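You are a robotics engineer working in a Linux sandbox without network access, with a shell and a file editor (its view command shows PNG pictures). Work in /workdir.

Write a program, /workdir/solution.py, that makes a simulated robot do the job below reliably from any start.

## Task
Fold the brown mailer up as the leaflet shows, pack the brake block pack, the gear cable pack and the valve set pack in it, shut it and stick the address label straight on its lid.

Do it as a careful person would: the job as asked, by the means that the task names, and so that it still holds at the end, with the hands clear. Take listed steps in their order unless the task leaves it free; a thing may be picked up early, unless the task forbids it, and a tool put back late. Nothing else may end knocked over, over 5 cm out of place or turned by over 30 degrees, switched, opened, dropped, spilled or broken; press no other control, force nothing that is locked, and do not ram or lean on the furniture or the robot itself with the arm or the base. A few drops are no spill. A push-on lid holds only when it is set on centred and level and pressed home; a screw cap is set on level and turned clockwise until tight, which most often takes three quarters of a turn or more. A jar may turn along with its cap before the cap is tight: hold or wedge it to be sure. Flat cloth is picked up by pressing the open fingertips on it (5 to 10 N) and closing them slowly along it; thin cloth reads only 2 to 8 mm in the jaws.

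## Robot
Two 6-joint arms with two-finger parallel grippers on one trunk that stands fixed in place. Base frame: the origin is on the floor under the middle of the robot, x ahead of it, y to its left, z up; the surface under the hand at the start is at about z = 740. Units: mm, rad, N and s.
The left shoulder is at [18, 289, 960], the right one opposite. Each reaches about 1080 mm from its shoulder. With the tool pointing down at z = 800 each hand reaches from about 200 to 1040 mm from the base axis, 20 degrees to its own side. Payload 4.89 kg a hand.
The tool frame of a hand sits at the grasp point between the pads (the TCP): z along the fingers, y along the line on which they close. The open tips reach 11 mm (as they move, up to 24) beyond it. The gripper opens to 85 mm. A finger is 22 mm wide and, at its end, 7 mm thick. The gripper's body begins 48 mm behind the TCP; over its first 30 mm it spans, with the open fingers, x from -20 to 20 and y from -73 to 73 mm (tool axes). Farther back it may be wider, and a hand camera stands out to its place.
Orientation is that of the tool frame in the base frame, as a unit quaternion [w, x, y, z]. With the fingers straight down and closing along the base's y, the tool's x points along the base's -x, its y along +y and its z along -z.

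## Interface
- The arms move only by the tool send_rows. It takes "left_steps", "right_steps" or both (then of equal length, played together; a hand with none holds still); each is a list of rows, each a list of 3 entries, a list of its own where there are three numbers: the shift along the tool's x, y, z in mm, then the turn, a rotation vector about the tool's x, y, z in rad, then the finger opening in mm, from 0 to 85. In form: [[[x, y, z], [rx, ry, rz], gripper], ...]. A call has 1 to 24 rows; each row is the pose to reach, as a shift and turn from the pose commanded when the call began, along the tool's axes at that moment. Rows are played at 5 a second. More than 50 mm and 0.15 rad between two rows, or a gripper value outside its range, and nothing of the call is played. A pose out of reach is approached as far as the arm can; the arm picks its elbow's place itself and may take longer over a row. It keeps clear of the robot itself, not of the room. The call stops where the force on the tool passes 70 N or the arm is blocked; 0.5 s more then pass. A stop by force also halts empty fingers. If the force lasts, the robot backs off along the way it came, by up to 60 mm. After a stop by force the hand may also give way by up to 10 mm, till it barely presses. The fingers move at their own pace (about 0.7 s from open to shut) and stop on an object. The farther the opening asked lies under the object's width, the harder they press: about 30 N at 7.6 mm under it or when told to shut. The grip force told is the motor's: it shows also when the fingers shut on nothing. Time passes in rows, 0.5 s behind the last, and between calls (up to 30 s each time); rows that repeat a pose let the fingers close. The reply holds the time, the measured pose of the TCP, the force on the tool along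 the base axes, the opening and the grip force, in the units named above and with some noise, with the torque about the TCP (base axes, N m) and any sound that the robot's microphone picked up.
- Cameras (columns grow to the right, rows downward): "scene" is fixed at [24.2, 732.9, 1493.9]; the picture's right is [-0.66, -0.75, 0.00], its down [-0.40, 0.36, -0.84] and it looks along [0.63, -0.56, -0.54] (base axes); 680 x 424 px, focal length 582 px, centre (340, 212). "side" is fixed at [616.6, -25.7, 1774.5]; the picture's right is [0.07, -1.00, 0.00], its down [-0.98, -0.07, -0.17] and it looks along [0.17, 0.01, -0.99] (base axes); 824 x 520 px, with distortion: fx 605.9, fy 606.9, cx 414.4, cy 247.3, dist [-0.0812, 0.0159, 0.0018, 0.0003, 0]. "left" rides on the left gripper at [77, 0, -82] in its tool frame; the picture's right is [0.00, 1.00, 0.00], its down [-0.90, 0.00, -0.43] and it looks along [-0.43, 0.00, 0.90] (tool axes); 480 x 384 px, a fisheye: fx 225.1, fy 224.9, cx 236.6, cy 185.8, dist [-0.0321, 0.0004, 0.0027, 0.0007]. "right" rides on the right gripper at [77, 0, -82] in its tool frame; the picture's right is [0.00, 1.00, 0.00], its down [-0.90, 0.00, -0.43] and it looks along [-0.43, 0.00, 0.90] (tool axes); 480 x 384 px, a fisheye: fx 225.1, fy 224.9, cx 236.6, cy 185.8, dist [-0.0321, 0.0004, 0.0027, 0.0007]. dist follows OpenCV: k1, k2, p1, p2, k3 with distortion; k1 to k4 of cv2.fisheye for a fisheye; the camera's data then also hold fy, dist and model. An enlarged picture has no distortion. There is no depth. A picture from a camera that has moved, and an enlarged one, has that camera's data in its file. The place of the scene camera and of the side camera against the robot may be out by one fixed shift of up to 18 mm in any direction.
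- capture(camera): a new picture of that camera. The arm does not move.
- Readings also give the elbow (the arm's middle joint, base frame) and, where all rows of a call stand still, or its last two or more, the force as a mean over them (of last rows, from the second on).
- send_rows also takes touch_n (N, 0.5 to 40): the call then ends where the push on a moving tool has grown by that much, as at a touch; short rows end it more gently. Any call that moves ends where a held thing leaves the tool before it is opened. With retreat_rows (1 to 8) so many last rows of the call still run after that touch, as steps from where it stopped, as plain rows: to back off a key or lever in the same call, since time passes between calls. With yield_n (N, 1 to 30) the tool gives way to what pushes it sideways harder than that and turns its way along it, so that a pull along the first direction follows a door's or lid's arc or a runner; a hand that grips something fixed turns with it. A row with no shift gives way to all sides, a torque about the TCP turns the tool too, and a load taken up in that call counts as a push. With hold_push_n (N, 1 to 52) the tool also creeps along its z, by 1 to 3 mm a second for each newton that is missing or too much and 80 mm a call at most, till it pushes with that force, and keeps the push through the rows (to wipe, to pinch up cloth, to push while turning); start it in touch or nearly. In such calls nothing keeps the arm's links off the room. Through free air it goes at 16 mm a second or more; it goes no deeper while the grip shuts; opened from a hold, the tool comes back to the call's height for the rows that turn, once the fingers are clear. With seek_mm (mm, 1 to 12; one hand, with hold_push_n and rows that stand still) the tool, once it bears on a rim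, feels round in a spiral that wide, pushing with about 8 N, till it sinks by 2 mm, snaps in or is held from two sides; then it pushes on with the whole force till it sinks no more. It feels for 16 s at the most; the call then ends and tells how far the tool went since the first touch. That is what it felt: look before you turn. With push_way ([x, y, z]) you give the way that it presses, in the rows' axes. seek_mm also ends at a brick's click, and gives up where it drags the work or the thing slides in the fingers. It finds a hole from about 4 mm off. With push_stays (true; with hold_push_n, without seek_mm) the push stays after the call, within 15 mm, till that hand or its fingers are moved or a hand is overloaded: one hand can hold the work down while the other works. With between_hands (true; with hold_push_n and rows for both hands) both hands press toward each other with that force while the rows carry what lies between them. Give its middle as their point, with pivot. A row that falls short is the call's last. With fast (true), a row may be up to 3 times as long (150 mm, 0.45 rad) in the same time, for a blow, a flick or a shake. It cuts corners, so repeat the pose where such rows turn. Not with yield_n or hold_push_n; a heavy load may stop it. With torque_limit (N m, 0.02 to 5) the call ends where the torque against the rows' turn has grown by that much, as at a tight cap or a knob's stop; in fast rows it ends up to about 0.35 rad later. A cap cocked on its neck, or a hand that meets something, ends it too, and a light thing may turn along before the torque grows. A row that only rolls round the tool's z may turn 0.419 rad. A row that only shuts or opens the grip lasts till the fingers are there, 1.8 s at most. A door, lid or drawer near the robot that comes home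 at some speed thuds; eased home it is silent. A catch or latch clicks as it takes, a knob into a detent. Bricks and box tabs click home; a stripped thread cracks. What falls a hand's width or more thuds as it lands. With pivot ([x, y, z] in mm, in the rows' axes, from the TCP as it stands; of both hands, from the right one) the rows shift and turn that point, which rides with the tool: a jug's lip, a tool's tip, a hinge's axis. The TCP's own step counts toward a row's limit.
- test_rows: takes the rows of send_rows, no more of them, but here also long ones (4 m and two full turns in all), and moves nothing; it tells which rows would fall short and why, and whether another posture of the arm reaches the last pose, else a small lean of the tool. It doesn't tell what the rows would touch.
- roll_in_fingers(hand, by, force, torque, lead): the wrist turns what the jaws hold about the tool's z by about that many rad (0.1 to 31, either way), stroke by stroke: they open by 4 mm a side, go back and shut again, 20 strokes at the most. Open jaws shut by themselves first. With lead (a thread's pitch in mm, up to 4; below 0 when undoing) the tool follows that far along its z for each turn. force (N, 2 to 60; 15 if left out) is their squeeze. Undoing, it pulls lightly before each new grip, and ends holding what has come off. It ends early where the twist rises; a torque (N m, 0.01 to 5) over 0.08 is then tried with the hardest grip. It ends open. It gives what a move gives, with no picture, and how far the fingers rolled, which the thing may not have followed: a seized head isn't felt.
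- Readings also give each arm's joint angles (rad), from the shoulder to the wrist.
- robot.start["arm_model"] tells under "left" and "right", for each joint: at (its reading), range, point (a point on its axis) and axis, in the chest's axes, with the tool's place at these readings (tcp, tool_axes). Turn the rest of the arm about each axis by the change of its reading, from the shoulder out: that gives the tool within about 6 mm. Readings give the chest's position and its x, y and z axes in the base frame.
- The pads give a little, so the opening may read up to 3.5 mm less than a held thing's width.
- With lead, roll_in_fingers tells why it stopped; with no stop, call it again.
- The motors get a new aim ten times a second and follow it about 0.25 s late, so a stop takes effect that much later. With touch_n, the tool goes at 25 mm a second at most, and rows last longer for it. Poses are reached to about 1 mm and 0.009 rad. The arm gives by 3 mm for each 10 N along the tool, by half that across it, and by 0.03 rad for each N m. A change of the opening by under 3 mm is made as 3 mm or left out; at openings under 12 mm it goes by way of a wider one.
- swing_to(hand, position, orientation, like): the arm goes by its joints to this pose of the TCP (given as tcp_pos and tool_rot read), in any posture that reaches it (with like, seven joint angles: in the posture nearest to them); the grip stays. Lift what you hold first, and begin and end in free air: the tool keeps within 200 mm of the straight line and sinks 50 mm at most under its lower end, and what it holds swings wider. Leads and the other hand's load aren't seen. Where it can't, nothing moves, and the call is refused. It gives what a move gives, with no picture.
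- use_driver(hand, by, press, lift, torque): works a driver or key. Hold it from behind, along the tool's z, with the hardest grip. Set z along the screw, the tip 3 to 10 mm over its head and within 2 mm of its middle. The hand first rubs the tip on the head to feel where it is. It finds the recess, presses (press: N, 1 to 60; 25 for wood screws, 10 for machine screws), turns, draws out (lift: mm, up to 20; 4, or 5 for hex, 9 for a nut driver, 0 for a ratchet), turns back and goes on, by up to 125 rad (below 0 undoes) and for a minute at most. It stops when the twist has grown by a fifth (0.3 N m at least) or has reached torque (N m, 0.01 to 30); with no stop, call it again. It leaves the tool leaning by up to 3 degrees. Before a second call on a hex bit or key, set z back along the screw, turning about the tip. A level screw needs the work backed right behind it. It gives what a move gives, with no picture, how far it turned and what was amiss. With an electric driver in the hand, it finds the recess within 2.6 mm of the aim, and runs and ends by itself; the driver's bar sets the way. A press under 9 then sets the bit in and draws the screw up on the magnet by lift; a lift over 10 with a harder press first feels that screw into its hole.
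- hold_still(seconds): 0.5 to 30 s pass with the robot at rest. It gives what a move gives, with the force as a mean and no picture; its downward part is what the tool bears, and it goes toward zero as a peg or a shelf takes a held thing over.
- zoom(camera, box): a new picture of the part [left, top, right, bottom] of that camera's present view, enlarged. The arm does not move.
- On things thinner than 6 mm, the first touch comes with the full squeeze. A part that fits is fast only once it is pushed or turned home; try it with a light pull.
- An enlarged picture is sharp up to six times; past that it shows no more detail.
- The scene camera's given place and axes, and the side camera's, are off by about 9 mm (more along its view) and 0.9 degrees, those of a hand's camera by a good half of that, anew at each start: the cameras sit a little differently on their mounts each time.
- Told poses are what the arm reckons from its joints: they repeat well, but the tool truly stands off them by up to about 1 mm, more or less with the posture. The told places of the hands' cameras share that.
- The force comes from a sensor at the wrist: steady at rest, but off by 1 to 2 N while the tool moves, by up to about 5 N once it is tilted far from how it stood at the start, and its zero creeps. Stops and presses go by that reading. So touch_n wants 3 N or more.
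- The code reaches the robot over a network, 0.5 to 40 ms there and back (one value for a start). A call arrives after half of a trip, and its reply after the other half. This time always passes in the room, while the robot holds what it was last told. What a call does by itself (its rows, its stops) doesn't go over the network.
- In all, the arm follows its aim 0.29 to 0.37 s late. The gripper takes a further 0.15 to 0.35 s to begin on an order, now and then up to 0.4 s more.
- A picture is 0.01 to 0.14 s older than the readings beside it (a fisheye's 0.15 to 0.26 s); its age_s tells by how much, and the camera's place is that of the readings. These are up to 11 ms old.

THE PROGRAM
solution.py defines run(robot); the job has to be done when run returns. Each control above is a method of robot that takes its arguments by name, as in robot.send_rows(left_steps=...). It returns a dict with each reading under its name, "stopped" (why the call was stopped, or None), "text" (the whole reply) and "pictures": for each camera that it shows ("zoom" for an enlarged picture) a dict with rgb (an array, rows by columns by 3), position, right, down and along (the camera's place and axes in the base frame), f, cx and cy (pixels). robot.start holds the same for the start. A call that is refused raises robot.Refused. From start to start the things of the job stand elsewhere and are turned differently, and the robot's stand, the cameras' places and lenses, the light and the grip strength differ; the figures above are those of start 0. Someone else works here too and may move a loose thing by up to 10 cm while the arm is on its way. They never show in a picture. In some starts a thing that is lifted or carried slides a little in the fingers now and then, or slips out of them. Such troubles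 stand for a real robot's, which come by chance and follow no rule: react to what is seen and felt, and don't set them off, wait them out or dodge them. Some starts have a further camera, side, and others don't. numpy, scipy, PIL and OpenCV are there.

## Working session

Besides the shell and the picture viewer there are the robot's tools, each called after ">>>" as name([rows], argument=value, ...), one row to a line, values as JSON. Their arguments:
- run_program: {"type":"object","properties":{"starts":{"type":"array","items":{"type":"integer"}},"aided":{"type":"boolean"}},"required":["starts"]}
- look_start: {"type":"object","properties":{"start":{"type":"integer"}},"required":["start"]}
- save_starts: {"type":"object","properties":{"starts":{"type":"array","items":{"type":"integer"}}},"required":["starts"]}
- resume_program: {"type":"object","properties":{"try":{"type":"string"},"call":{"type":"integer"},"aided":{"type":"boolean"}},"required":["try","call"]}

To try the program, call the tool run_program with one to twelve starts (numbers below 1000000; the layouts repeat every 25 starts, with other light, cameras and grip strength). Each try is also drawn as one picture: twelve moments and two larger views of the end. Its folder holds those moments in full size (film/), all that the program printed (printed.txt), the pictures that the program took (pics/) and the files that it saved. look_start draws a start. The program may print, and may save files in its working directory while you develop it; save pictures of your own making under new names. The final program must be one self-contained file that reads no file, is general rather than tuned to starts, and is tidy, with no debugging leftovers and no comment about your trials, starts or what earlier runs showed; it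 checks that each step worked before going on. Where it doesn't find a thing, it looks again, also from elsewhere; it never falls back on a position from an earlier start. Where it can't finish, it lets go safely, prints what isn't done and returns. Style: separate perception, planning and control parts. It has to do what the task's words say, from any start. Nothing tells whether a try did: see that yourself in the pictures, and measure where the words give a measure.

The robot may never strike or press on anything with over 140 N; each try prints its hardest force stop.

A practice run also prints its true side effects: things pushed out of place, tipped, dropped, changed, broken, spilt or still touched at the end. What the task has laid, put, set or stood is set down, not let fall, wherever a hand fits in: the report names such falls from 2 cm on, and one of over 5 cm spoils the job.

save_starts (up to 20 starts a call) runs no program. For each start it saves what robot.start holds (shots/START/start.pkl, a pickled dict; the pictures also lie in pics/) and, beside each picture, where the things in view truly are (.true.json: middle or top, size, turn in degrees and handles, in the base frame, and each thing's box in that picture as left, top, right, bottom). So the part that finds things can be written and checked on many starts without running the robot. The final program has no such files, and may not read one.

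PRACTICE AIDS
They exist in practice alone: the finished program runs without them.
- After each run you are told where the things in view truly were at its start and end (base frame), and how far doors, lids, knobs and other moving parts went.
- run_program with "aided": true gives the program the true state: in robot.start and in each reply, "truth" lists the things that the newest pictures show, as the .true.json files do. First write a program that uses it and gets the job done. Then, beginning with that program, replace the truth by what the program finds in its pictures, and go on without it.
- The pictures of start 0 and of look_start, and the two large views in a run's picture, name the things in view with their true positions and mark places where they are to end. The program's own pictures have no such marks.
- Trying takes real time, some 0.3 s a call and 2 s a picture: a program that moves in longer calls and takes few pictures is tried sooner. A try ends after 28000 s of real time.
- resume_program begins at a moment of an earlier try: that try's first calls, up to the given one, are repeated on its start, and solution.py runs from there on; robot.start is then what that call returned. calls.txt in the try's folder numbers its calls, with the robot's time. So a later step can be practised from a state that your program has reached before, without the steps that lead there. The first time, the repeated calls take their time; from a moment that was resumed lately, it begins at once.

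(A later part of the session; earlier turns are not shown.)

>>> run_program(starts=[100,102,103,104,105,106,108,109], aided=true)

```text
start 100: the program ran to its end; ended at 841 s after 358 calls; force stops 0; side effects: none; picture: runs/093_start100/film.png
truly, at the start (base frame, mm): brown mailer middle [746.0, -34.0, 741.0], turned -92.0 degrees; brake block pack middle [907.0, -231.0, 749.0], turned -174.0 degrees; brown mailer inside top [750.0, -35.0, 743.0], turned -92.0 degrees; gear cable pack middle [697.0, -347.0, 748.0], turned 96.0 degrees; valve set pack middle [807.0, -354.0, 748.0], turned -116.0 degrees; address label middle [879.0, 333.0, 800.0], turned -57.0 degrees; brown mailer right inner wall middle [740.0, -222.0, 741.0], turned to 0.0 degrees (shut 90.0, open 0.0); brown mailer right wall top middle [741.0, -190.0, 741.0], turned to 0.0 degrees (shut 90.0, open 0.0); brown mailer right outer wall middle [742.0, -157.0, 741.0], turned to -0.0 degrees (shut 90.0, open 0.0); brown mailer right front ear middle [660.0, -145.0, 741.0], turned to -0.0 degrees (shut 90.0, open 0.0); brown mailer right back ear middle [824.0, -151.0, 741.0], turned to 0.0 degrees (shut 90.0, open 0.0); brown mailer left front ear middle [668.0, 82.0, 741.0], turned to -0.0 degrees (shut 90.0, open 0.0); brown mailer front wall middle [663.0, -32.0, 741.0], turned to 0.0 degrees (shut 90.0, open 0.0); brown mailer right lid wing middle [909.0, -143.0, 741.0], turned to 0.0 degrees (shut 90.0, open 0.0); brown mailer left wall top middle [751.0, 121.0, 741.0], turned to 0.0 degrees (shut 90.0, open 0.0); brown mailer left inner wall middle [752.0, 154.0, 741.0], turned to 0.0 degrees (shut 90.0, open 0.0)
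truly, at the end (base frame, mm): brown mailer middle [653.0, 20.0, 741.0], turned -90.0 degrees; brake block pack middle [659.0, 68.0, 752.0], turned 179.0 degrees; brown mailer inside top [657.0, 20.0, 743.0], turned -90.0 degrees; gear cable pack middle [660.0, -24.0, 751.0], turned 0.0 degrees; valve set pack middle [660.0, 25.0, 751.0], turned 180.0 degrees; address label middle [652.0, 3.0, 800.0], turned -90.0 degrees; brown mailer right wall top middle [653.0, -71.0, 800.0], turned to 94.2 degrees (shut 90.0, open 0.0); brown mailer left wall top middle [653.0, 110.0, 800.0], turned to 92.8 degrees (shut 90.0, open 0.0); brown mailer right outer wall middle [653.0, -74.0, 771.0], turned to 89.6 degrees (shut 90.0, open 0.0); brown mailer right front ear middle [623.0, -70.0, 770.0], turned to 89.5 degrees (shut 90.0, open 0.0); brown mailer left outer wall middle [653.0, 113.0, 771.0], turned to 89.5 degrees (shut 90.0, open 0.0); brown mailer left front ear middle [623.0, 110.0, 770.0], turned to 89.5 degrees (shut 90.0, open 0.0); brown mailer right lid wing middle [654.0, -63.0, 777.0], turned to 89.3 degrees (shut 90.0, open 0.0); brown mailer left lid wing middle [654.0, 102.0, 777.0], turned to 89.6 degrees (shut 90.0, open 0.0); brown mailer right inner wall middle [653.0, -67.0, 771.0], turned to 85.0 degrees (shut 90.0, open 0.0); brown mailer left inner wall middle [653.0, 106.0, 771.0], turned to 86.5 degrees (shut 90.0, open 0.0)
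truly, parts that move: brown mailer right inner wall turns from 90 (shut) to 0 (open) degrees: 0 at the start, 0 to 100 on the way, 85 at the end; brown mailer right wall top turns from 90 (shut) to 0 (open) degrees: 0 at the start, 0 to 98 on the way, 94.2 at the end; brown mailer right outer wall turns from 90 (shut) to 0 (open) degrees: -0 at the start, -0 to 90.4 on the way, 89.6 at the end; brown mailer right front ear turns from 90 (shut) to 0 (open) degrees: -0 at the start, -76.4 to 154.7 on the way, 89.5 at the end; brown mailer right back ear turns from 90 (shut) to 0 (open) degrees: 0 at the start, -20.3 to 149 on the way, 89.5 at the end; brown mailer left front ear turns from 90 (shut) to 0 (open) degrees: -0 at the start, -76.4 to 155.5 on the way, 89.5 at the end; brown mailer front wall turns from 90 (shut) to 0 (open) degrees: 0 at the start, 0 to 160.6 on the way, 89.3 at the end; brown mailer right lid wing turns from 90 (shut) to 0 (open) degrees: 0 at the start, 0 to 157.3 on the way, 89.3 at the end
[0] find the; [40] bring the; [54] fold front; [82] fold back; [112] fold the; [144] fold side; [207] put packs; [281] fold the; [321] shut the; [336] stick label; The mailer is folded, packed, shut and labelled.
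[358] t=840 end

start 102: the program ran to its end; ended at 882 s after 385 calls; force stops 0; side effects: none; picture: runs/093_start102/film.png
truly, at the start (base frame, mm): brown mailer middle [797.0, -62.0, 741.0], turned -118.0 degrees; brake block pack middle [892.0, -415.0, 749.0], turned -70.0 degrees; brown mailer inside top [801.0, -64.0, 743.0], turned -118.0 degrees; gear cable pack middle [794.0, -433.0, 748.0], turned -41.0 degrees; valve set pack middle [761.0, -323.0, 748.0], turned -52.0 degrees; address label middle [806.0, 297.0, 800.0], turned -120.0 degrees; brown mailer left front ear middle [777.0, 77.0, 741.0], turned to -0.0 degrees (shut 90.0, open 0.0); brown mailer front wall middle [724.0, -24.0, 741.0], turned to 0.0 degrees (shut 90.0, open 0.0); label stand middle [834.0, 282.0, 770.0], turned -120.0 degrees; brown mailer left outer wall middle [854.0, 47.0, 741.0], turned to -0.0 degrees (shut 90.0, open 0.0); brown mailer left wall top middle [870.0, 76.0, 741.0], turned to 0.0 degrees (shut 90.0, open 0.0); brown mailer left inner wall middle [885.0, 104.0, 741.0], turned to 0.0 degrees (shut 90.0, open 0.0); brown mailer right front ear middle [672.0, -125.0, 741.0], turned to -0.0 degrees (shut 90.0, open 0.0); brown mailer right inner wall middle [710.0, -229.0, 741.0], turned to 0.0 degrees (shut 90.0, open 0.0); brown mailer left back ear middle [923.0, 0.0, 741.0], turned to 0.0 degrees (shut 90.0, open 0.0); brown mailer right wall top middle [725.0, -200.0, 741.0], turned to 0.0 degrees (shut 90.0, open 0.0)
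truly, at the end (base frame, mm): brown mailer middle [651.0, -1.0, 741.0], turned -90.0 degrees; brake block pack middle [658.0, 46.0, 752.0], turned 0.0 degrees; brown mailer inside top [655.0, -1.0, 743.0], turned -90.0 degrees; gear cable pack middle [658.0, -46.0, 751.0], turned 0.0 degrees; valve set pack middle [657.0, 3.0, 751.0], turned -1.0 degrees; address label middle [650.0, -17.0, 800.0], turned -90.0 degrees; brown mailer right wall top middle [651.0, -91.0, 800.0], turned to 94.4 degrees (shut 90.0, open 0.0); brown mailer left wall top middle [651.0, 90.0, 800.0], turned to 92.3 degrees (shut 90.0, open 0.0); brown mailer right outer wall middle [651.0, -94.0, 771.0], turned to 89.6 degrees (shut 90.0, open 0.0); brown mailer left outer wall middle [651.0, 93.0, 771.0], turned to 89.5 degrees (shut 90.0, open 0.0); brown mailer right front ear middle [620.0, -91.0, 770.0], turned to 89.5 degrees (shut 90.0, open 0.0); brown mailer left front ear middle [620.0, 90.0, 770.0], turned to 89.5 degrees (shut 90.0, open 0.0); brown mailer right lid wing middle [652.0, -83.0, 777.0], turned to 89.2 degrees (shut 90.0, open 0.0); brown mailer left lid wing middle [652.0, 81.0, 777.0], turned to 90.7 degrees (shut 90.0, open 0.0); brown mailer right inner wall middle [651.0, -87.0, 771.0], turned to 84.9 degrees (shut 90.0, open 0.0); brown mailer left inner wall middle [651.0, 86.0, 771.0], turned to 87.0 degrees (shut 90.0, open 0.0)
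truly, parts that move: brown mailer left front ear turns from 90 (shut) to 0 (open) degrees: -0 at the start, -76.6 to 157.5 on the way, 89.5 at the end; brown mailer front wall turns from 90 (shut) to 0 (open) degrees: 0 at the start, 0 to 160.6 on the way, 89.3 at the end; brown mailer left outer wall turns from 90 (shut) to 0 (open) degrees: -0 at the start, -0 to 90.4 on the way, 89.5 at the end; brown mailer left wall top turns from 90 (shut) to 0 (open) degrees: 0 at the start, -0.8 to 99.6 on the way, 92.3 at the end; brown mailer left inner wall turns from 90 (shut) to 0 (open) degrees: 0 at the start, 0 to 105.5 on the way, 87 at the end; brown mailer right front ear turns from 90 (shut) to 0 (open) degrees: -0 at the start, -76.6 to 155.4 on the way, 89.5 at the end; brown mailer right inner wall turns from 90 (shut) to 0 (open) degrees: 0 at the start, 0 to 99.9 on the way, 84.9 at the end; brown mailer left back ear turns from 90 (shut) to 0 (open) degrees: 0 at the start, -21.1 to 148.5 on the way, 89.5 at the end
[0] find the; [46] bring the; [74] fold front; [102] fold back; [132] fold the; [164] fold side; [235] put packs; [308] fold the; [348] shut the; [363] stick label; The mailer is folded, packed, shut and labelled.
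[385] t=882 end

start 103: the program ran to its end; ended at 844 s after 371 calls; force stops 0; side effects: none; picture: runs/093_start103/film.png
truly, at the start (base frame, mm): brown mailer middle [724.0, 15.0, 741.0], turned -62.0 degrees; brake block pack middle [864.0, -202.0, 749.0], turned 42.0 degrees; brown mailer inside top [727.0, 16.0, 743.0], turned -62.0 degrees; gear cable pack middle [732.0, -263.0, 748.0], turned -80.0 degrees; valve set pack middle [851.0, -383.0, 748.0], turned -29.0 degrees; address label middle [833.0, 302.0, 800.0], turned -65.0 degrees; brown mailer left inner wall middle [635.0, 181.0, 741.0], turned to 0.0 degrees (shut 90.0, open 0.0); brown mailer left wall top middle [650.0, 152.0, 741.0], turned to 0.0 degrees (shut 90.0, open 0.0); brown mailer left front ear middle [598.0, 76.0, 741.0], turned to -0.0 degrees (shut 90.0, open 0.0); brown mailer left outer wall middle [666.0, 123.0, 741.0], turned to -0.0 degrees (shut 90.0, open 0.0); brown mailer left back ear middle [743.0, 154.0, 741.0], turned to 0.0 degrees (shut 90.0, open 0.0); brown mailer right front ear middle [705.0, -124.0, 741.0], turned to -0.0 degrees (shut 90.0, open 0.0); brown mailer right inner wall middle [812.0, -151.0, 741.0], turned to 0.0 degrees (shut 90.0, open 0.0); brown mailer right wall top middle [797.0, -123.0, 741.0], turned to 0.0 degrees (shut 90.0, open 0.0); brown mailer front wall middle [650.0, -25.0, 741.0], turned to 0.0 degrees (shut 90.0, open 0.0); brown mailer right outer wall middle [782.0, -94.0, 741.0], turned to -0.0 degrees (shut 90.0, open 0.0)
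truly, at the end (base frame, mm): brown mailer middle [651.0, 50.0, 741.0], turned -91.0 degrees; brake block pack middle [659.0, 97.0, 752.0], turned -1.0 degrees; brown mailer inside top [655.0, 50.0, 743.0], turned -91.0 degrees; gear cable pack middle [657.0, 4.0, 751.0], turned 180.0 degrees; valve set pack middle [659.0, 53.0, 751.0], turned 0.0 degrees; address label middle [651.0, 32.0, 800.0], turned -90.0 degrees; brown mailer left wall top middle [652.0, 140.0, 800.0], turned to 93.0 degrees (shut 90.0, open 0.0); brown mailer right wall top middle [650.0, -40.0, 800.0], turned to 93.5 degrees (shut 90.0, open 0.0); brown mailer left outer wall middle [652.0, 143.0, 771.0], turned to 89.5 degrees (shut 90.0, open 0.0); brown mailer right outer wall middle [650.0, -44.0, 771.0], turned to 89.5 degrees (shut 90.0, open 0.0); brown mailer left front ear middle [622.0, 140.0, 770.0], turned to 89.5 degrees (shut 90.0, open 0.0); brown mailer right front ear middle [620.0, -40.0, 770.0], turned to 89.5 degrees (shut 90.0, open 0.0); brown mailer left lid wing middle [653.0, 132.0, 777.0], turned to 89.1 degrees (shut 90.0, open 0.0); brown mailer right lid wing middle [651.0, -32.0, 777.0], turned to 89.9 degrees (shut 90.0, open 0.0); brown mailer left inner wall middle [652.0, 136.0, 771.0], turned to 86.3 degrees (shut 90.0, open 0.0); brown mailer right inner wall middle [650.0, -37.0, 771.0], turned to 85.7 degrees (shut 90.0, open 0.0)
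truly, parts that move: brown mailer left inner wall turns from 90 (shut) to 0 (open) degrees: 0 at the start, 0 to 99.8 on the way, 86.3 at the end; brown mailer left wall top turns from 90 (shut) to 0 (open) degrees: 0 at the start, -0.8 to 99.5 on the way, 93 at the end; brown mailer left front ear turns from 90 (shut) to 0 (open) degrees: -0 at the start, -75.7 to 155.7 on the way, 89.5 at the end; brown mailer left outer wall turns from 90 (shut) to 0 (open) degrees: -0 at the start, -0 to 90.4 on the way, 89.5 at the end; brown mailer left back ear turns from 90 (shut) to 0 (open) degrees: 0 at the start, -20.6 to 148.1 on the way, 89.5 at the end; brown mailer right front ear turns from 90 (shut) to 0 (open) degrees: -0 at the start, -75.7 to 155.2 on the way, 89.5 at the end; brown mailer right inner wall turns from 90 (shut) to 0 (open) degrees: 0 at the start, 0 to 100.1 on the way, 85.7 at the end; brown mailer right wall top turns from 90 (shut) to 0 (open) degrees: 0 at the start, -0.1 to 97.8 on the way, 93.5 at the end
[0] find the; [40] bring the; [68] fold front; [96] fold back; [126] fold the; [158] fold side; [221] put packs; [294] fold the; [334] shut the; [349] stick label; The mailer is folded, packed, shut and labelled.
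[371] t=844 end

start 104: the program ran to its end; ended at 940 s after 419 calls; force stops 0; side effects: none; picture: runs/093_start104/film.png
truly, at the start (base frame, mm): brown mailer middle [861.0, 42.0, 741.0], turned 68.0 degrees; brake block pack middle [702.0, -214.0, 749.0], turned 13.0 degrees; brown mailer inside top [858.0, 44.0, 743.0], turned 68.0 degrees; gear cable pack middle [958.0, -191.0, 748.0], turned 10.0 degrees; valve set pack middle [895.0, -363.0, 748.0], turned -85.0 degrees; address label middle [885.0, 369.0, 800.0], turned -71.0 degrees; brown mailer tuck flap middle [636.0, 134.0, 741.0], turned to -0.0 degrees (shut 90.0, open 0.0); brown mailer right lid wing middle [747.0, 201.0, 741.0], turned to 0.0 degrees (shut 90.0, open 0.0); brown mailer lid middle [708.0, 105.0, 741.0], turned to -0.0 degrees (shut 90.0, open 0.0); brown mailer left lid wing middle [669.0, 9.0, 741.0], turned to 0.0 degrees (shut 90.0, open 0.0); brown mailer right back ear middle [828.0, 179.0, 741.0], turned to 0.0 degrees (shut 90.0, open 0.0); brown mailer back wall middle [784.0, 74.0, 741.0], turned to -0.0 degrees (shut 90.0, open 0.0); brown mailer left back ear middle [743.0, -32.0, 741.0], turned to 0.0 degrees (shut 90.0, open 0.0); brown mailer left inner wall middle [790.0, -132.0, 741.0], turned to 0.0 degrees (shut 90.0, open 0.0); brown mailer right outer wall middle [908.0, 156.0, 741.0], turned to -0.0 degrees (shut 90.0, open 0.0); brown mailer right wall top middle [920.0, 187.0, 741.0], turned to 0.0 degrees (shut 90.0, open 0.0)
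truly, at the end (base frame, mm): brown mailer middle [700.0, 60.0, 741.0], turned -90.0 degrees; brake block pack middle [706.0, 107.0, 752.0], turned 0.0 degrees; brown mailer inside top [704.0, 60.0, 743.0], turned -90.0 degrees; gear cable pack middle [706.0, 15.0, 751.0], turned 0.0 degrees; valve set pack middle [707.0, 64.0, 751.0], turned -179.0 degrees; address label middle [697.0, 45.0, 800.0], turned -91.0 degrees; brown mailer left wall top middle [701.0, 151.0, 800.0], turned to 92.6 degrees (shut 90.0, open 0.0); brown mailer right wall top middle [700.0, -30.0, 800.0], turned to 93.4 degrees (shut 90.0, open 0.0); brown mailer left outer wall middle [701.0, 154.0, 771.0], turned to 89.5 degrees (shut 90.0, open 0.0); brown mailer right outer wall middle [700.0, -33.0, 771.0], turned to 89.5 degrees (shut 90.0, open 0.0); brown mailer left front ear middle [670.0, 151.0, 770.0], turned to 89.5 degrees (shut 90.0, open 0.0); brown mailer right front ear middle [669.0, -30.0, 770.0], turned to 89.5 degrees (shut 90.0, open 0.0); brown mailer right lid wing middle [701.0, -22.0, 777.0], turned to 89.0 degrees (shut 90.0, open 0.0); brown mailer left lid wing middle [702.0, 141.0, 777.0], turned to 92.4 degrees (shut 90.0, open 0.0); brown mailer left inner wall middle [701.0, 147.0, 771.0], turned to 86.7 degrees (shut 90.0, open 0.0); brown mailer right inner wall middle [700.0, -26.0, 771.0], turned to 85.9 degrees (shut 90.0, open 0.0)
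truly, parts that move: brown mailer tuck flap turns from 90 (shut) to 0 (open) degrees: -0 at the start, -0.8 to 113.7 on the way, 88 at the end; brown mailer right lid wing turns from 90 (shut) to 0 (open) degrees: 0 at the start, 0 to 155.6 on the way, 89 at the end; brown mailer lid turns from 90 (shut) to 0 (open) degrees: -0 at the start, -2.1 to 91.5 on the way, 91.5 at the end; brown mailer left lid wing turns from 90 (shut) to 0 (open) degrees: 0 at the start, 0 to 161.2 on the way, 92.4 at the end; brown mailer right back ear turns from 90 (shut) to 0 (open) degrees: 0 at the start, -21.1 to 149.6 on the way, 89.5 at the end; brown mailer back wall turns from 90 (shut) to 0 (open) degrees: -0 at the start, -0.1 to 147.2 on the way, 91 at the end; brown mailer left back ear turns from 90 (shut) to 0 (open) degrees: 0 at the start, -21.1 to 148.2 on the way, 89.5 at the end; brown mailer left inner wall turns from 90 (shut) to 0 (open) degrees: 0 at the start, 0 to 101.8 on the way, 86.7 at the end
[0] find the; [40] bring the; [97] fold front; [125] fold back; [155] fold the; [187] fold side; [259] put packs; [341] fold the; [381] shut the; [397] stick label; The mailer is folded, packed, shut and labelled.
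[419] t=939 end

start 105: the program ran to its end; ended at 872 s after 395 calls; force stops 0; side effects: none; picture: runs/093_start105/film.png
truly, at the start (base frame, mm): brown mailer middle [709.0, 27.0, 741.0], turned -100.0 degrees; brake block pack middle [703.0, -271.0, 749.0], turned -157.0 degrees; brown mailer inside top [713.0, 26.0, 743.0], turned -100.0 degrees; gear cable pack middle [833.0, -318.0, 748.0], turned -115.0 degrees; valve set pack middle [857.0, -177.0, 748.0], turned -11.0 degrees; address label middle [660.0, 330.0, 800.0], turned -100.0 degrees; brown mailer left front ear middle [647.0, 153.0, 741.0], turned to -0.0 degrees (shut 90.0, open 0.0); brown mailer right inner wall middle [678.0, -158.0, 741.0], turned to 0.0 degrees (shut 90.0, open 0.0); brown mailer left outer wall middle [729.0, 148.0, 741.0], turned to -0.0 degrees (shut 90.0, open 0.0); brown mailer left wall top middle [735.0, 181.0, 741.0], turned to 0.0 degrees (shut 90.0, open 0.0); brown mailer left inner wall middle [740.0, 213.0, 741.0], turned to 0.0 degrees (shut 90.0, open 0.0); label stand middle [691.0, 324.0, 770.0], turned -100.0 degrees; brown mailer front wall middle [627.0, 41.0, 741.0], turned to 0.0 degrees (shut 90.0, open 0.0); brown mailer right wall top middle [683.0, -127.0, 741.0], turned to 0.0 degrees (shut 90.0, open 0.0); brown mailer left back ear middle [809.0, 126.0, 741.0], turned to 0.0 degrees (shut 90.0, open 0.0); brown mailer right back ear middle [771.0, -99.0, 741.0], turned to 0.0 degrees (shut 90.0, open 0.0)
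truly, at the end (base frame, mm): brown mailer middle [654.0, 22.0, 741.0], turned -90.0 degrees; brake block pack middle [661.0, 69.0, 752.0], turned 179.0 degrees; brown mailer inside top [658.0, 22.0, 743.0], turned -90.0 degrees; gear cable pack middle [660.0, -22.0, 751.0], turned -180.0 degrees; valve set pack middle [661.0, 27.0, 751.0], turned 0.0 degrees; address label middle [653.0, 6.0, 800.0], turned -90.0 degrees; label stand middle [691.0, 324.0, 770.0], turned -100.0 degrees; brown mailer right wall top middle [655.0, -68.0, 800.0], turned to 93.8 degrees (shut 90.0, open 0.0); brown mailer left wall top middle [654.0, 112.0, 800.0], turned to 93.4 degrees (shut 90.0, open 0.0); brown mailer right outer wall middle [655.0, -71.0, 771.0], turned to 89.5 degrees (shut 90.0, open 0.0); brown mailer right front ear middle [624.0, -68.0, 770.0], turned to 89.5 degrees (shut 90.0, open 0.0); brown mailer left outer wall middle [654.0, 116.0, 771.0], turned to 89.5 degrees (shut 90.0, open 0.0); brown mailer left front ear middle [623.0, 112.0, 770.0], turned to 89.5 degrees (shut 90.0, open 0.0); brown mailer right lid wing middle [655.0, -60.0, 777.0], turned to 89.4 degrees (shut 90.0, open 0.0); brown mailer right inner wall middle [655.0, -64.0, 771.0], turned to 85.5 degrees (shut 90.0, open 0.0); brown mailer left lid wing middle [655.0, 103.0, 777.0], turned to 92.0 degrees (shut 90.0, open 0.0)
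truly, parts that move: brown mailer left front ear turns from 90 (shut) to 0 (open) degrees: -0 at the start, -76.1 to 154.4 on the way, 89.5 at the end; brown mailer right inner wall turns from 90 (shut) to 0 (open) degrees: 0 at the start, -0.1 to 100 on the way, 85.5 at the end; brown mailer left outer wall turns from 90 (shut) to 0 (open) degrees: -0 at the start, -0 to 90.4 on the way, 89.5 at the end; brown mailer left wall top turns from 90 (shut) to 0 (open) degrees: 0 at the start, -0.7 to 99.6 on the way, 93.4 at the end; brown mailer left inner wall turns from 90 (shut) to 0 (open) degrees: 0 at the start, 0 to 99.7 on the way, 85.8 at the end; brown mailer front wall turns from 90 (shut) to 0 (open) degrees: 0 at the start, 0 to 160.5 on the way, 89.3 at the end; brown mailer right wall top turns from 90 (shut) to 0 (open) degrees: 0 at the start, -0.1 to 98.9 on the way, 93.8 at the end; brown mailer left back ear turns from 90 (shut) to 0 (open) degrees: 0 at the start, -19.8 to 147.9 on the way, 89.5 at the end
[0] find the;   [31] BAD label_on_stand NONE  
[43] bring the; [84] fold front; [112] fold back; [142] fold the; [174] fold side; [245] put packs; [318] fold the; [358] shut the; [373] stick label; The mailer is folded, packed, shut and labelled.
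[395] t=871 end

start 106: the program ran to its end; ended at 819 s after 356 calls; force stops 0; side effects: none; picture: runs/093_start106/film.png
truly, at the start (base frame, mm): brown mailer middle [697.0, 26.0, 741.0], turned -86.0 degrees; brake block pack middle [763.0, -378.0, 749.0], turned 19.0 degrees; brown mailer inside top [701.0, 26.0, 743.0], turned -86.0 degrees; gear cable pack middle [801.0, -207.0, 748.0], turned 67.0 degrees; valve set pack middle [665.0, -258.0, 748.0], turned -179.0 degrees; address label middle [896.0, 270.0, 800.0], turned -64.0 degrees; brown mailer left front ear middle [608.0, 134.0, 741.0], turned to -0.0 degrees (shut 90.0, open 0.0); brown mailer left wall top middle [687.0, 181.0, 741.0], turned to 0.0 degrees (shut 90.0, open 0.0); brown mailer left outer wall middle [689.0, 148.0, 741.0], turned to -0.0 degrees (shut 90.0, open 0.0); brown mailer left inner wall middle [685.0, 213.0, 741.0], turned to 0.0 degrees (shut 90.0, open 0.0); brown mailer front wall middle [614.0, 20.0, 741.0], turned to 0.0 degrees (shut 90.0, open 0.0); brown mailer left back ear middle [772.0, 144.0, 741.0], turned to 0.0 degrees (shut 90.0, open 0.0); brown mailer right inner wall middle [710.0, -162.0, 741.0], turned to 0.0 degrees (shut 90.0, open 0.0); brown mailer back wall middle [781.0, 31.0, 741.0], turned to -0.0 degrees (shut 90.0, open 0.0); brown mailer right wall top middle [708.0, -130.0, 741.0], turned to 0.0 degrees (shut 90.0, open 0.0); brown mailer left lid wing middle [856.0, 140.0, 741.0], turned to 0.0 degrees (shut 90.0, open 0.0)
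truly, at the end (base frame, mm): brown mailer middle [654.0, 40.0, 741.0], turned -90.0 degrees; brake block pack middle [659.0, 86.0, 752.0], turned 0.0 degrees; brown mailer inside top [658.0, 40.0, 743.0], turned -90.0 degrees; gear cable pack middle [660.0, -5.0, 751.0], turned 0.0 degrees; valve set pack middle [659.0, 42.0, 751.0], turned -180.0 degrees; address label middle [654.0, 23.0, 800.0], turned -89.0 degrees; brown mailer right wall top middle [655.0, -50.0, 800.0], turned to 94.4 degrees (shut 90.0, open 0.0); brown mailer left wall top middle [653.0, 130.0, 800.0], turned to 93.4 degrees (shut 90.0, open 0.0); brown mailer right outer wall middle [655.0, -54.0, 771.0], turned to 89.6 degrees (shut 90.0, open 0.0); brown mailer left outer wall middle [653.0, 133.0, 771.0], turned to 89.5 degrees (shut 90.0, open 0.0); brown mailer right front ear middle [624.0, -51.0, 770.0], turned to 89.5 degrees (shut 90.0, open 0.0); brown mailer left front ear middle [623.0, 130.0, 770.0], turned to 89.5 degrees (shut 90.0, open 0.0); brown mailer right lid wing middle [656.0, -43.0, 777.0], turned to 89.0 degrees (shut 90.0, open 0.0); brown mailer left lid wing middle [654.0, 121.0, 777.0], turned to 90.9 degrees (shut 90.0, open 0.0); brown mailer right inner wall middle [655.0, -47.0, 771.0], turned to 84.9 degrees (shut 90.0, open 0.0); brown mailer left inner wall middle [653.0, 126.0, 771.0], turned to 85.9 degrees (shut 90.0, open 0.0)
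truly, parts that move: brown mailer left front ear turns from 90 (shut) to 0 (open) degrees: -0 at the start, -76.9 to 156.2 on the way, 89.5 at the end; brown mailer left wall top turns from 90 (shut) to 0 (open) degrees: 0 at the start, -0.7 to 99.5 on the way, 93.4 at the end; brown mailer left outer wall turns from 90 (shut) to 0 (open) degrees: -0 at the start, -0 to 90.4 on the way, 89.5 at the end; brown mailer left inner wall turns from 90 (shut) to 0 (open) degrees: 0 at the start, 0 to 101.8 on the way, 85.9 at the end; brown mailer front wall turns from 90 (shut) to 0 (open) degrees: 0 at the start, 0 to 160.7 on the way, 89.3 at the end; brown mailer left back ear turns from 90 (shut) to 0 (open) degrees: 0 at the start, -20.4 to 147.9 on the way, 89.5 at the end; brown mailer right inner wall turns from 90 (shut) to 0 (open) degrees: 0 at the start, 0 to 100.1 on the way, 84.9 at the end; brown mailer back wall turns from 90 (shut) to 0 (open) degrees: -0 at the start, -0 to 146.9 on the way, 91 at the end
[0] find the; [40] bring the; [54] fold front; [82] fold back; [111] fold the; [143] fold side; [206] put packs; [278] fold the; [318] shut the; [334] stick label; The mailer is folded, packed, shut and labelled.
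[356] t=818 end

start 108: the program ran to its end; ended at 839 s after 364 calls; force stops 0; side effects: none; picture: runs/093_start108/film.png
truly, at the start (base frame, mm): brown mailer middle [735.0, -37.0, 741.0], turned -104.0 degrees; brake block pack middle [689.0, -362.0, 749.0], turned -155.0 degrees; brown mailer inside top [738.0, -38.0, 743.0], turned -104.0 degrees; gear cable pack middle [864.0, -335.0, 748.0], turned 116.0 degrees; valve set pack middle [925.0, -244.0, 748.0], turned -152.0 degrees; address label middle [757.0, 385.0, 800.0], turned -116.0 degrees; brown mailer left front ear middle [683.0, 93.0, 741.0], turned to -0.0 degrees (shut 90.0, open 0.0); brown mailer front wall middle [654.0, -17.0, 741.0], turned to 0.0 degrees (shut 90.0, open 0.0); brown mailer left outer wall middle [765.0, 82.0, 741.0], turned to -0.0 degrees (shut 90.0, open 0.0); brown mailer left wall top middle [773.0, 114.0, 741.0], turned to 0.0 degrees (shut 90.0, open 0.0); brown mailer right inner wall middle [688.0, -219.0, 741.0], turned to 0.0 degrees (shut 90.0, open 0.0); brown mailer left inner wall middle [781.0, 145.0, 741.0], turned to 0.0 degrees (shut 90.0, open 0.0); brown mailer right wall top middle [696.0, -188.0, 741.0], turned to 0.0 degrees (shut 90.0, open 0.0); brown mailer right front ear middle [627.0, -127.0, 741.0], turned to -0.0 degrees (shut 90.0, open 0.0); brown mailer right outer wall middle [704.0, -156.0, 741.0], turned to -0.0 degrees (shut 90.0, open 0.0); brown mailer right back ear middle [786.0, -168.0, 741.0], turned to 0.0 degrees (shut 90.0, open 0.0)
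truly, at the end (base frame, mm): brown mailer middle [653.0, 9.0, 741.0], turned -90.0 degrees; brake block pack middle [660.0, 57.0, 752.0], turned 180.0 degrees; brown mailer inside top [657.0, 9.0, 743.0], turned -90.0 degrees; gear cable pack middle [658.0, -36.0, 751.0], turned 179.0 degrees; valve set pack middle [659.0, 14.0, 751.0], turned 180.0 degrees; address label middle [651.0, -9.0, 800.0], turned -90.0 degrees; brown mailer right wall top middle [652.0, -82.0, 800.0], turned to 94.0 degrees (shut 90.0, open 0.0); brown mailer left wall top middle [653.0, 99.0, 800.0], turned to 92.9 degrees (shut 90.0, open 0.0); brown mailer right outer wall middle [652.0, -85.0, 771.0], turned to 89.6 degrees (shut 90.0, open 0.0); brown mailer left outer wall middle [653.0, 102.0, 771.0], turned to 89.5 degrees (shut 90.0, open 0.0); brown mailer right front ear middle [621.0, -81.0, 770.0], turned to 89.5 degrees (shut 90.0, open 0.0); brown mailer left front ear middle [623.0, 99.0, 770.0], turned to 89.5 degrees (shut 90.0, open 0.0); brown mailer right lid wing middle [653.0, -74.0, 777.0], turned to 89.0 degrees (shut 90.0, open 0.0); brown mailer left lid wing middle [654.0, 91.0, 777.0], turned to 89.6 degrees (shut 90.0, open 0.0); brown mailer right inner wall middle [652.0, -78.0, 771.0], turned to 85.3 degrees (shut 90.0, open 0.0); brown mailer left inner wall middle [653.0, 95.0, 771.0], turned to 86.4 degrees (shut 90.0, open 0.0)
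truly, parts that move: brown mailer left front ear turns from 90 (shut) to 0 (open) degrees: -0 at the start, -76.2 to 156 on the way, 89.5 at the end; brown mailer front wall turns from 90 (shut) to 0 (open) degrees: 0 at the start, 0 to 160.5 on the way, 89.3 at the end; brown mailer left outer wall turns from 90 (shut) to 0 (open) degrees: -0 at the start, -0 to 90.4 on the way, 89.5 at the end; brown mailer left wall top turns from 90 (shut) to 0 (open) degrees: 0 at the start, -0.8 to 99.5 on the way, 92.9 at the end; brown mailer right inner wall turns from 90 (shut) to 0 (open) degrees: 0 at the start, 0 to 99.9 on the way, 85.3 at the end; brown mailer left inner wall turns from 90 (shut) to 0 (open) degrees: 0 at the start, 0 to 100.6 on the way, 86.4 at the end; brown mailer right wall top turns from 90 (shut) to 0 (open) degrees: 0 at the start, 0 to 97.6 on the way, 94 at the end; brown mailer right front ear turns from 90 (shut) to 0 (open) degrees: -0 at the start, -76.2 to 157.1 on the way, 89.5 at the end
[0] find the; [40] bring the; [61] fold front; [89] fold back; [120] fold the; [152] fold side; [214] put packs; [287] fold the; [327] shut the; [342] stick label; The mailer is folded, packed, shut and labelled.
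[364] t=839 end

start 109: the program ran to its end; ended at 957 s after 440 calls; force stops 0; side effects: none; picture: runs/093_start109/film.png
truly, at the start (base frame, mm): brown mailer middle [823.0, -62.0, 741.0], turned 43.0 degrees; brake block pack middle [675.0, -411.0, 749.0], turned 109.0 degrees; brown mailer inside top [820.0, -59.0, 743.0], turned 43.0 degrees; gear cable pack middle [856.0, -453.0, 748.0], turned 120.0 degrees; valve set pack middle [779.0, -285.0, 748.0], turned 165.0 degrees; address label middle [783.0, 275.0, 800.0], turned -90.0 degrees; brown mailer tuck flap middle [657.0, 117.0, 741.0], turned to -0.0 degrees (shut 90.0, open 0.0); brown mailer lid middle [711.0, 59.0, 741.0], turned to -0.0 degrees (shut 90.0, open 0.0); brown mailer left lid wing middle [634.0, -11.0, 741.0], turned to 0.0 degrees (shut 90.0, open 0.0); brown mailer right lid wing middle [786.0, 130.0, 741.0], turned to 0.0 degrees (shut 90.0, open 0.0); label stand middle [815.0, 275.0, 770.0], turned -90.0 degrees; brown mailer back wall middle [766.0, -1.0, 741.0], turned to -0.0 degrees (shut 90.0, open 0.0); brown mailer left back ear middle [684.0, -79.0, 741.0], turned to 0.0 degrees (shut 90.0, open 0.0); brown mailer right back ear middle [851.0, 75.0, 741.0], turned to 0.0 degrees (shut 90.0, open 0.0); brown mailer left inner wall middle [685.0, -190.0, 741.0], turned to 0.0 degrees (shut 90.0, open 0.0); brown mailer left outer wall middle [733.0, -146.0, 741.0], turned to -0.0 degrees (shut 90.0, open 0.0)
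truly, at the end (base frame, mm): brown mailer middle [661.0, 5.0, 742.0], turned -96.0 degrees; brake block pack middle [678.0, 45.0, 752.0], turned 174.0 degrees; brown mailer inside top [665.0, 5.0, 743.0], turned -96.0 degrees; gear cable pack middle [671.0, -39.0, 751.0], turned 174.0 degrees; valve set pack middle [674.0, 5.0, 751.0], turned 174.0 degrees; address label middle [612.0, -19.0, 818.0], turned -96.0 degrees; brown mailer right wall top middle [652.0, -85.0, 801.0], turned to 78.1 degrees (shut 90.0, open 0.0); brown mailer left wall top middle [670.0, 95.0, 801.0], turned to 78.2 degrees (shut 90.0, open 0.0); brown mailer left front ear middle [638.0, 98.0, 771.0], turned to 89.4 degrees (shut 90.0, open 0.0); brown mailer right lid wing middle [658.0, -77.0, 782.0], turned to 88.8 degrees (shut 90.0, open 0.0); brown mailer right outer wall middle [652.0, -88.0, 771.0], turned to 89.6 degrees (shut 90.0, open 0.0); brown mailer left outer wall middle [671.0, 98.0, 771.0], turned to 89.6 degrees (shut 90.0, open 0.0); brown mailer left lid wing middle [675.0, 86.0, 782.0], turned to 89.7 degrees (shut 90.0, open 0.0); brown mailer right front ear middle [620.0, -81.0, 771.0], turned to 89.4 degrees (shut 90.0, open 0.0); brown mailer right inner wall middle [653.0, -81.0, 773.0], turned to 101.1 degrees (shut 90.0, open 0.0); brown mailer right back ear middle [685.0, -88.0, 772.0], turned to 89.4 degrees (shut 90.0, open 0.0)
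truly, parts that move: brown mailer tuck flap turns from 90 (shut) to 0 (open) degrees: -0 at the start, -0.2 to 115.6 on the way, 84.8 at the end; brown mailer lid turns from 90 (shut) to 0 (open) degrees: -0 at the start, -2.5 to 91.6 on the way, 91.5 at the end; brown mailer left lid wing turns from 90 (shut) to 0 (open) degrees: 0 at the start, 0 to 159.2 on the way, 89.7 at the end; brown mailer right lid wing turns from 90 (shut) to 0 (open) degrees: 0 at the start, 0 to 155.7 on the way, 88.8 at the end; brown mailer back wall turns from 90 (shut) to 0 (open) degrees: -0 at the start, -0 to 147.2 on the way, 84.9 at the end; brown mailer left back ear turns from 90 (shut) to 0 (open) degrees: 0 at the start, -21.3 to 149.4 on the way, 89.5 at the end; brown mailer right back ear turns from 90 (shut) to 0 (open) degrees: 0 at the start, -21.3 to 149.2 on the way, 89.4 at the end; brown mailer left inner wall turns from 90 (shut) to 0 (open) degrees: 0 at the start, 0 to 101 on the way, 101 at the end
[0] find the; [40] bring the; [89] fold front; [118] fold back; [148] fold the; [180] fold side; [251] put packs; Starting a step over: stopped in row 10 (right hand): the held thing left the tool; the commanded pose is now the measured one
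  [297] BAD pack NONE  gear 
Starting a step over: stopped in row 13 (right hand): the held thing left the tool; the commanded pose is now the measured one
  [337] BAD pack NONE  valv 
[362] fold the; [402] shut the; [417] stick label;   [439] BAD label_near NONE  
Stopped: the label is not seen to lie straight on the lid. Not done: stick the label on.
[440] t=957 end
```

```bash
cd /workdir && ls && ls runs 2>/dev/null | tail -5; wc -l src/*
```

```text
dev
geom_truth.py
pics
runs
shots
solution.py
src
start0
survey.py
093_start104
093_start105
093_start106
093_start108
093_start109
   289 src/1_geometry.py
   382 src/2_perception.py
   697 src/3_planning.py
   163 src/4_control.py
   590 src/5_job.py
  2121 total
```

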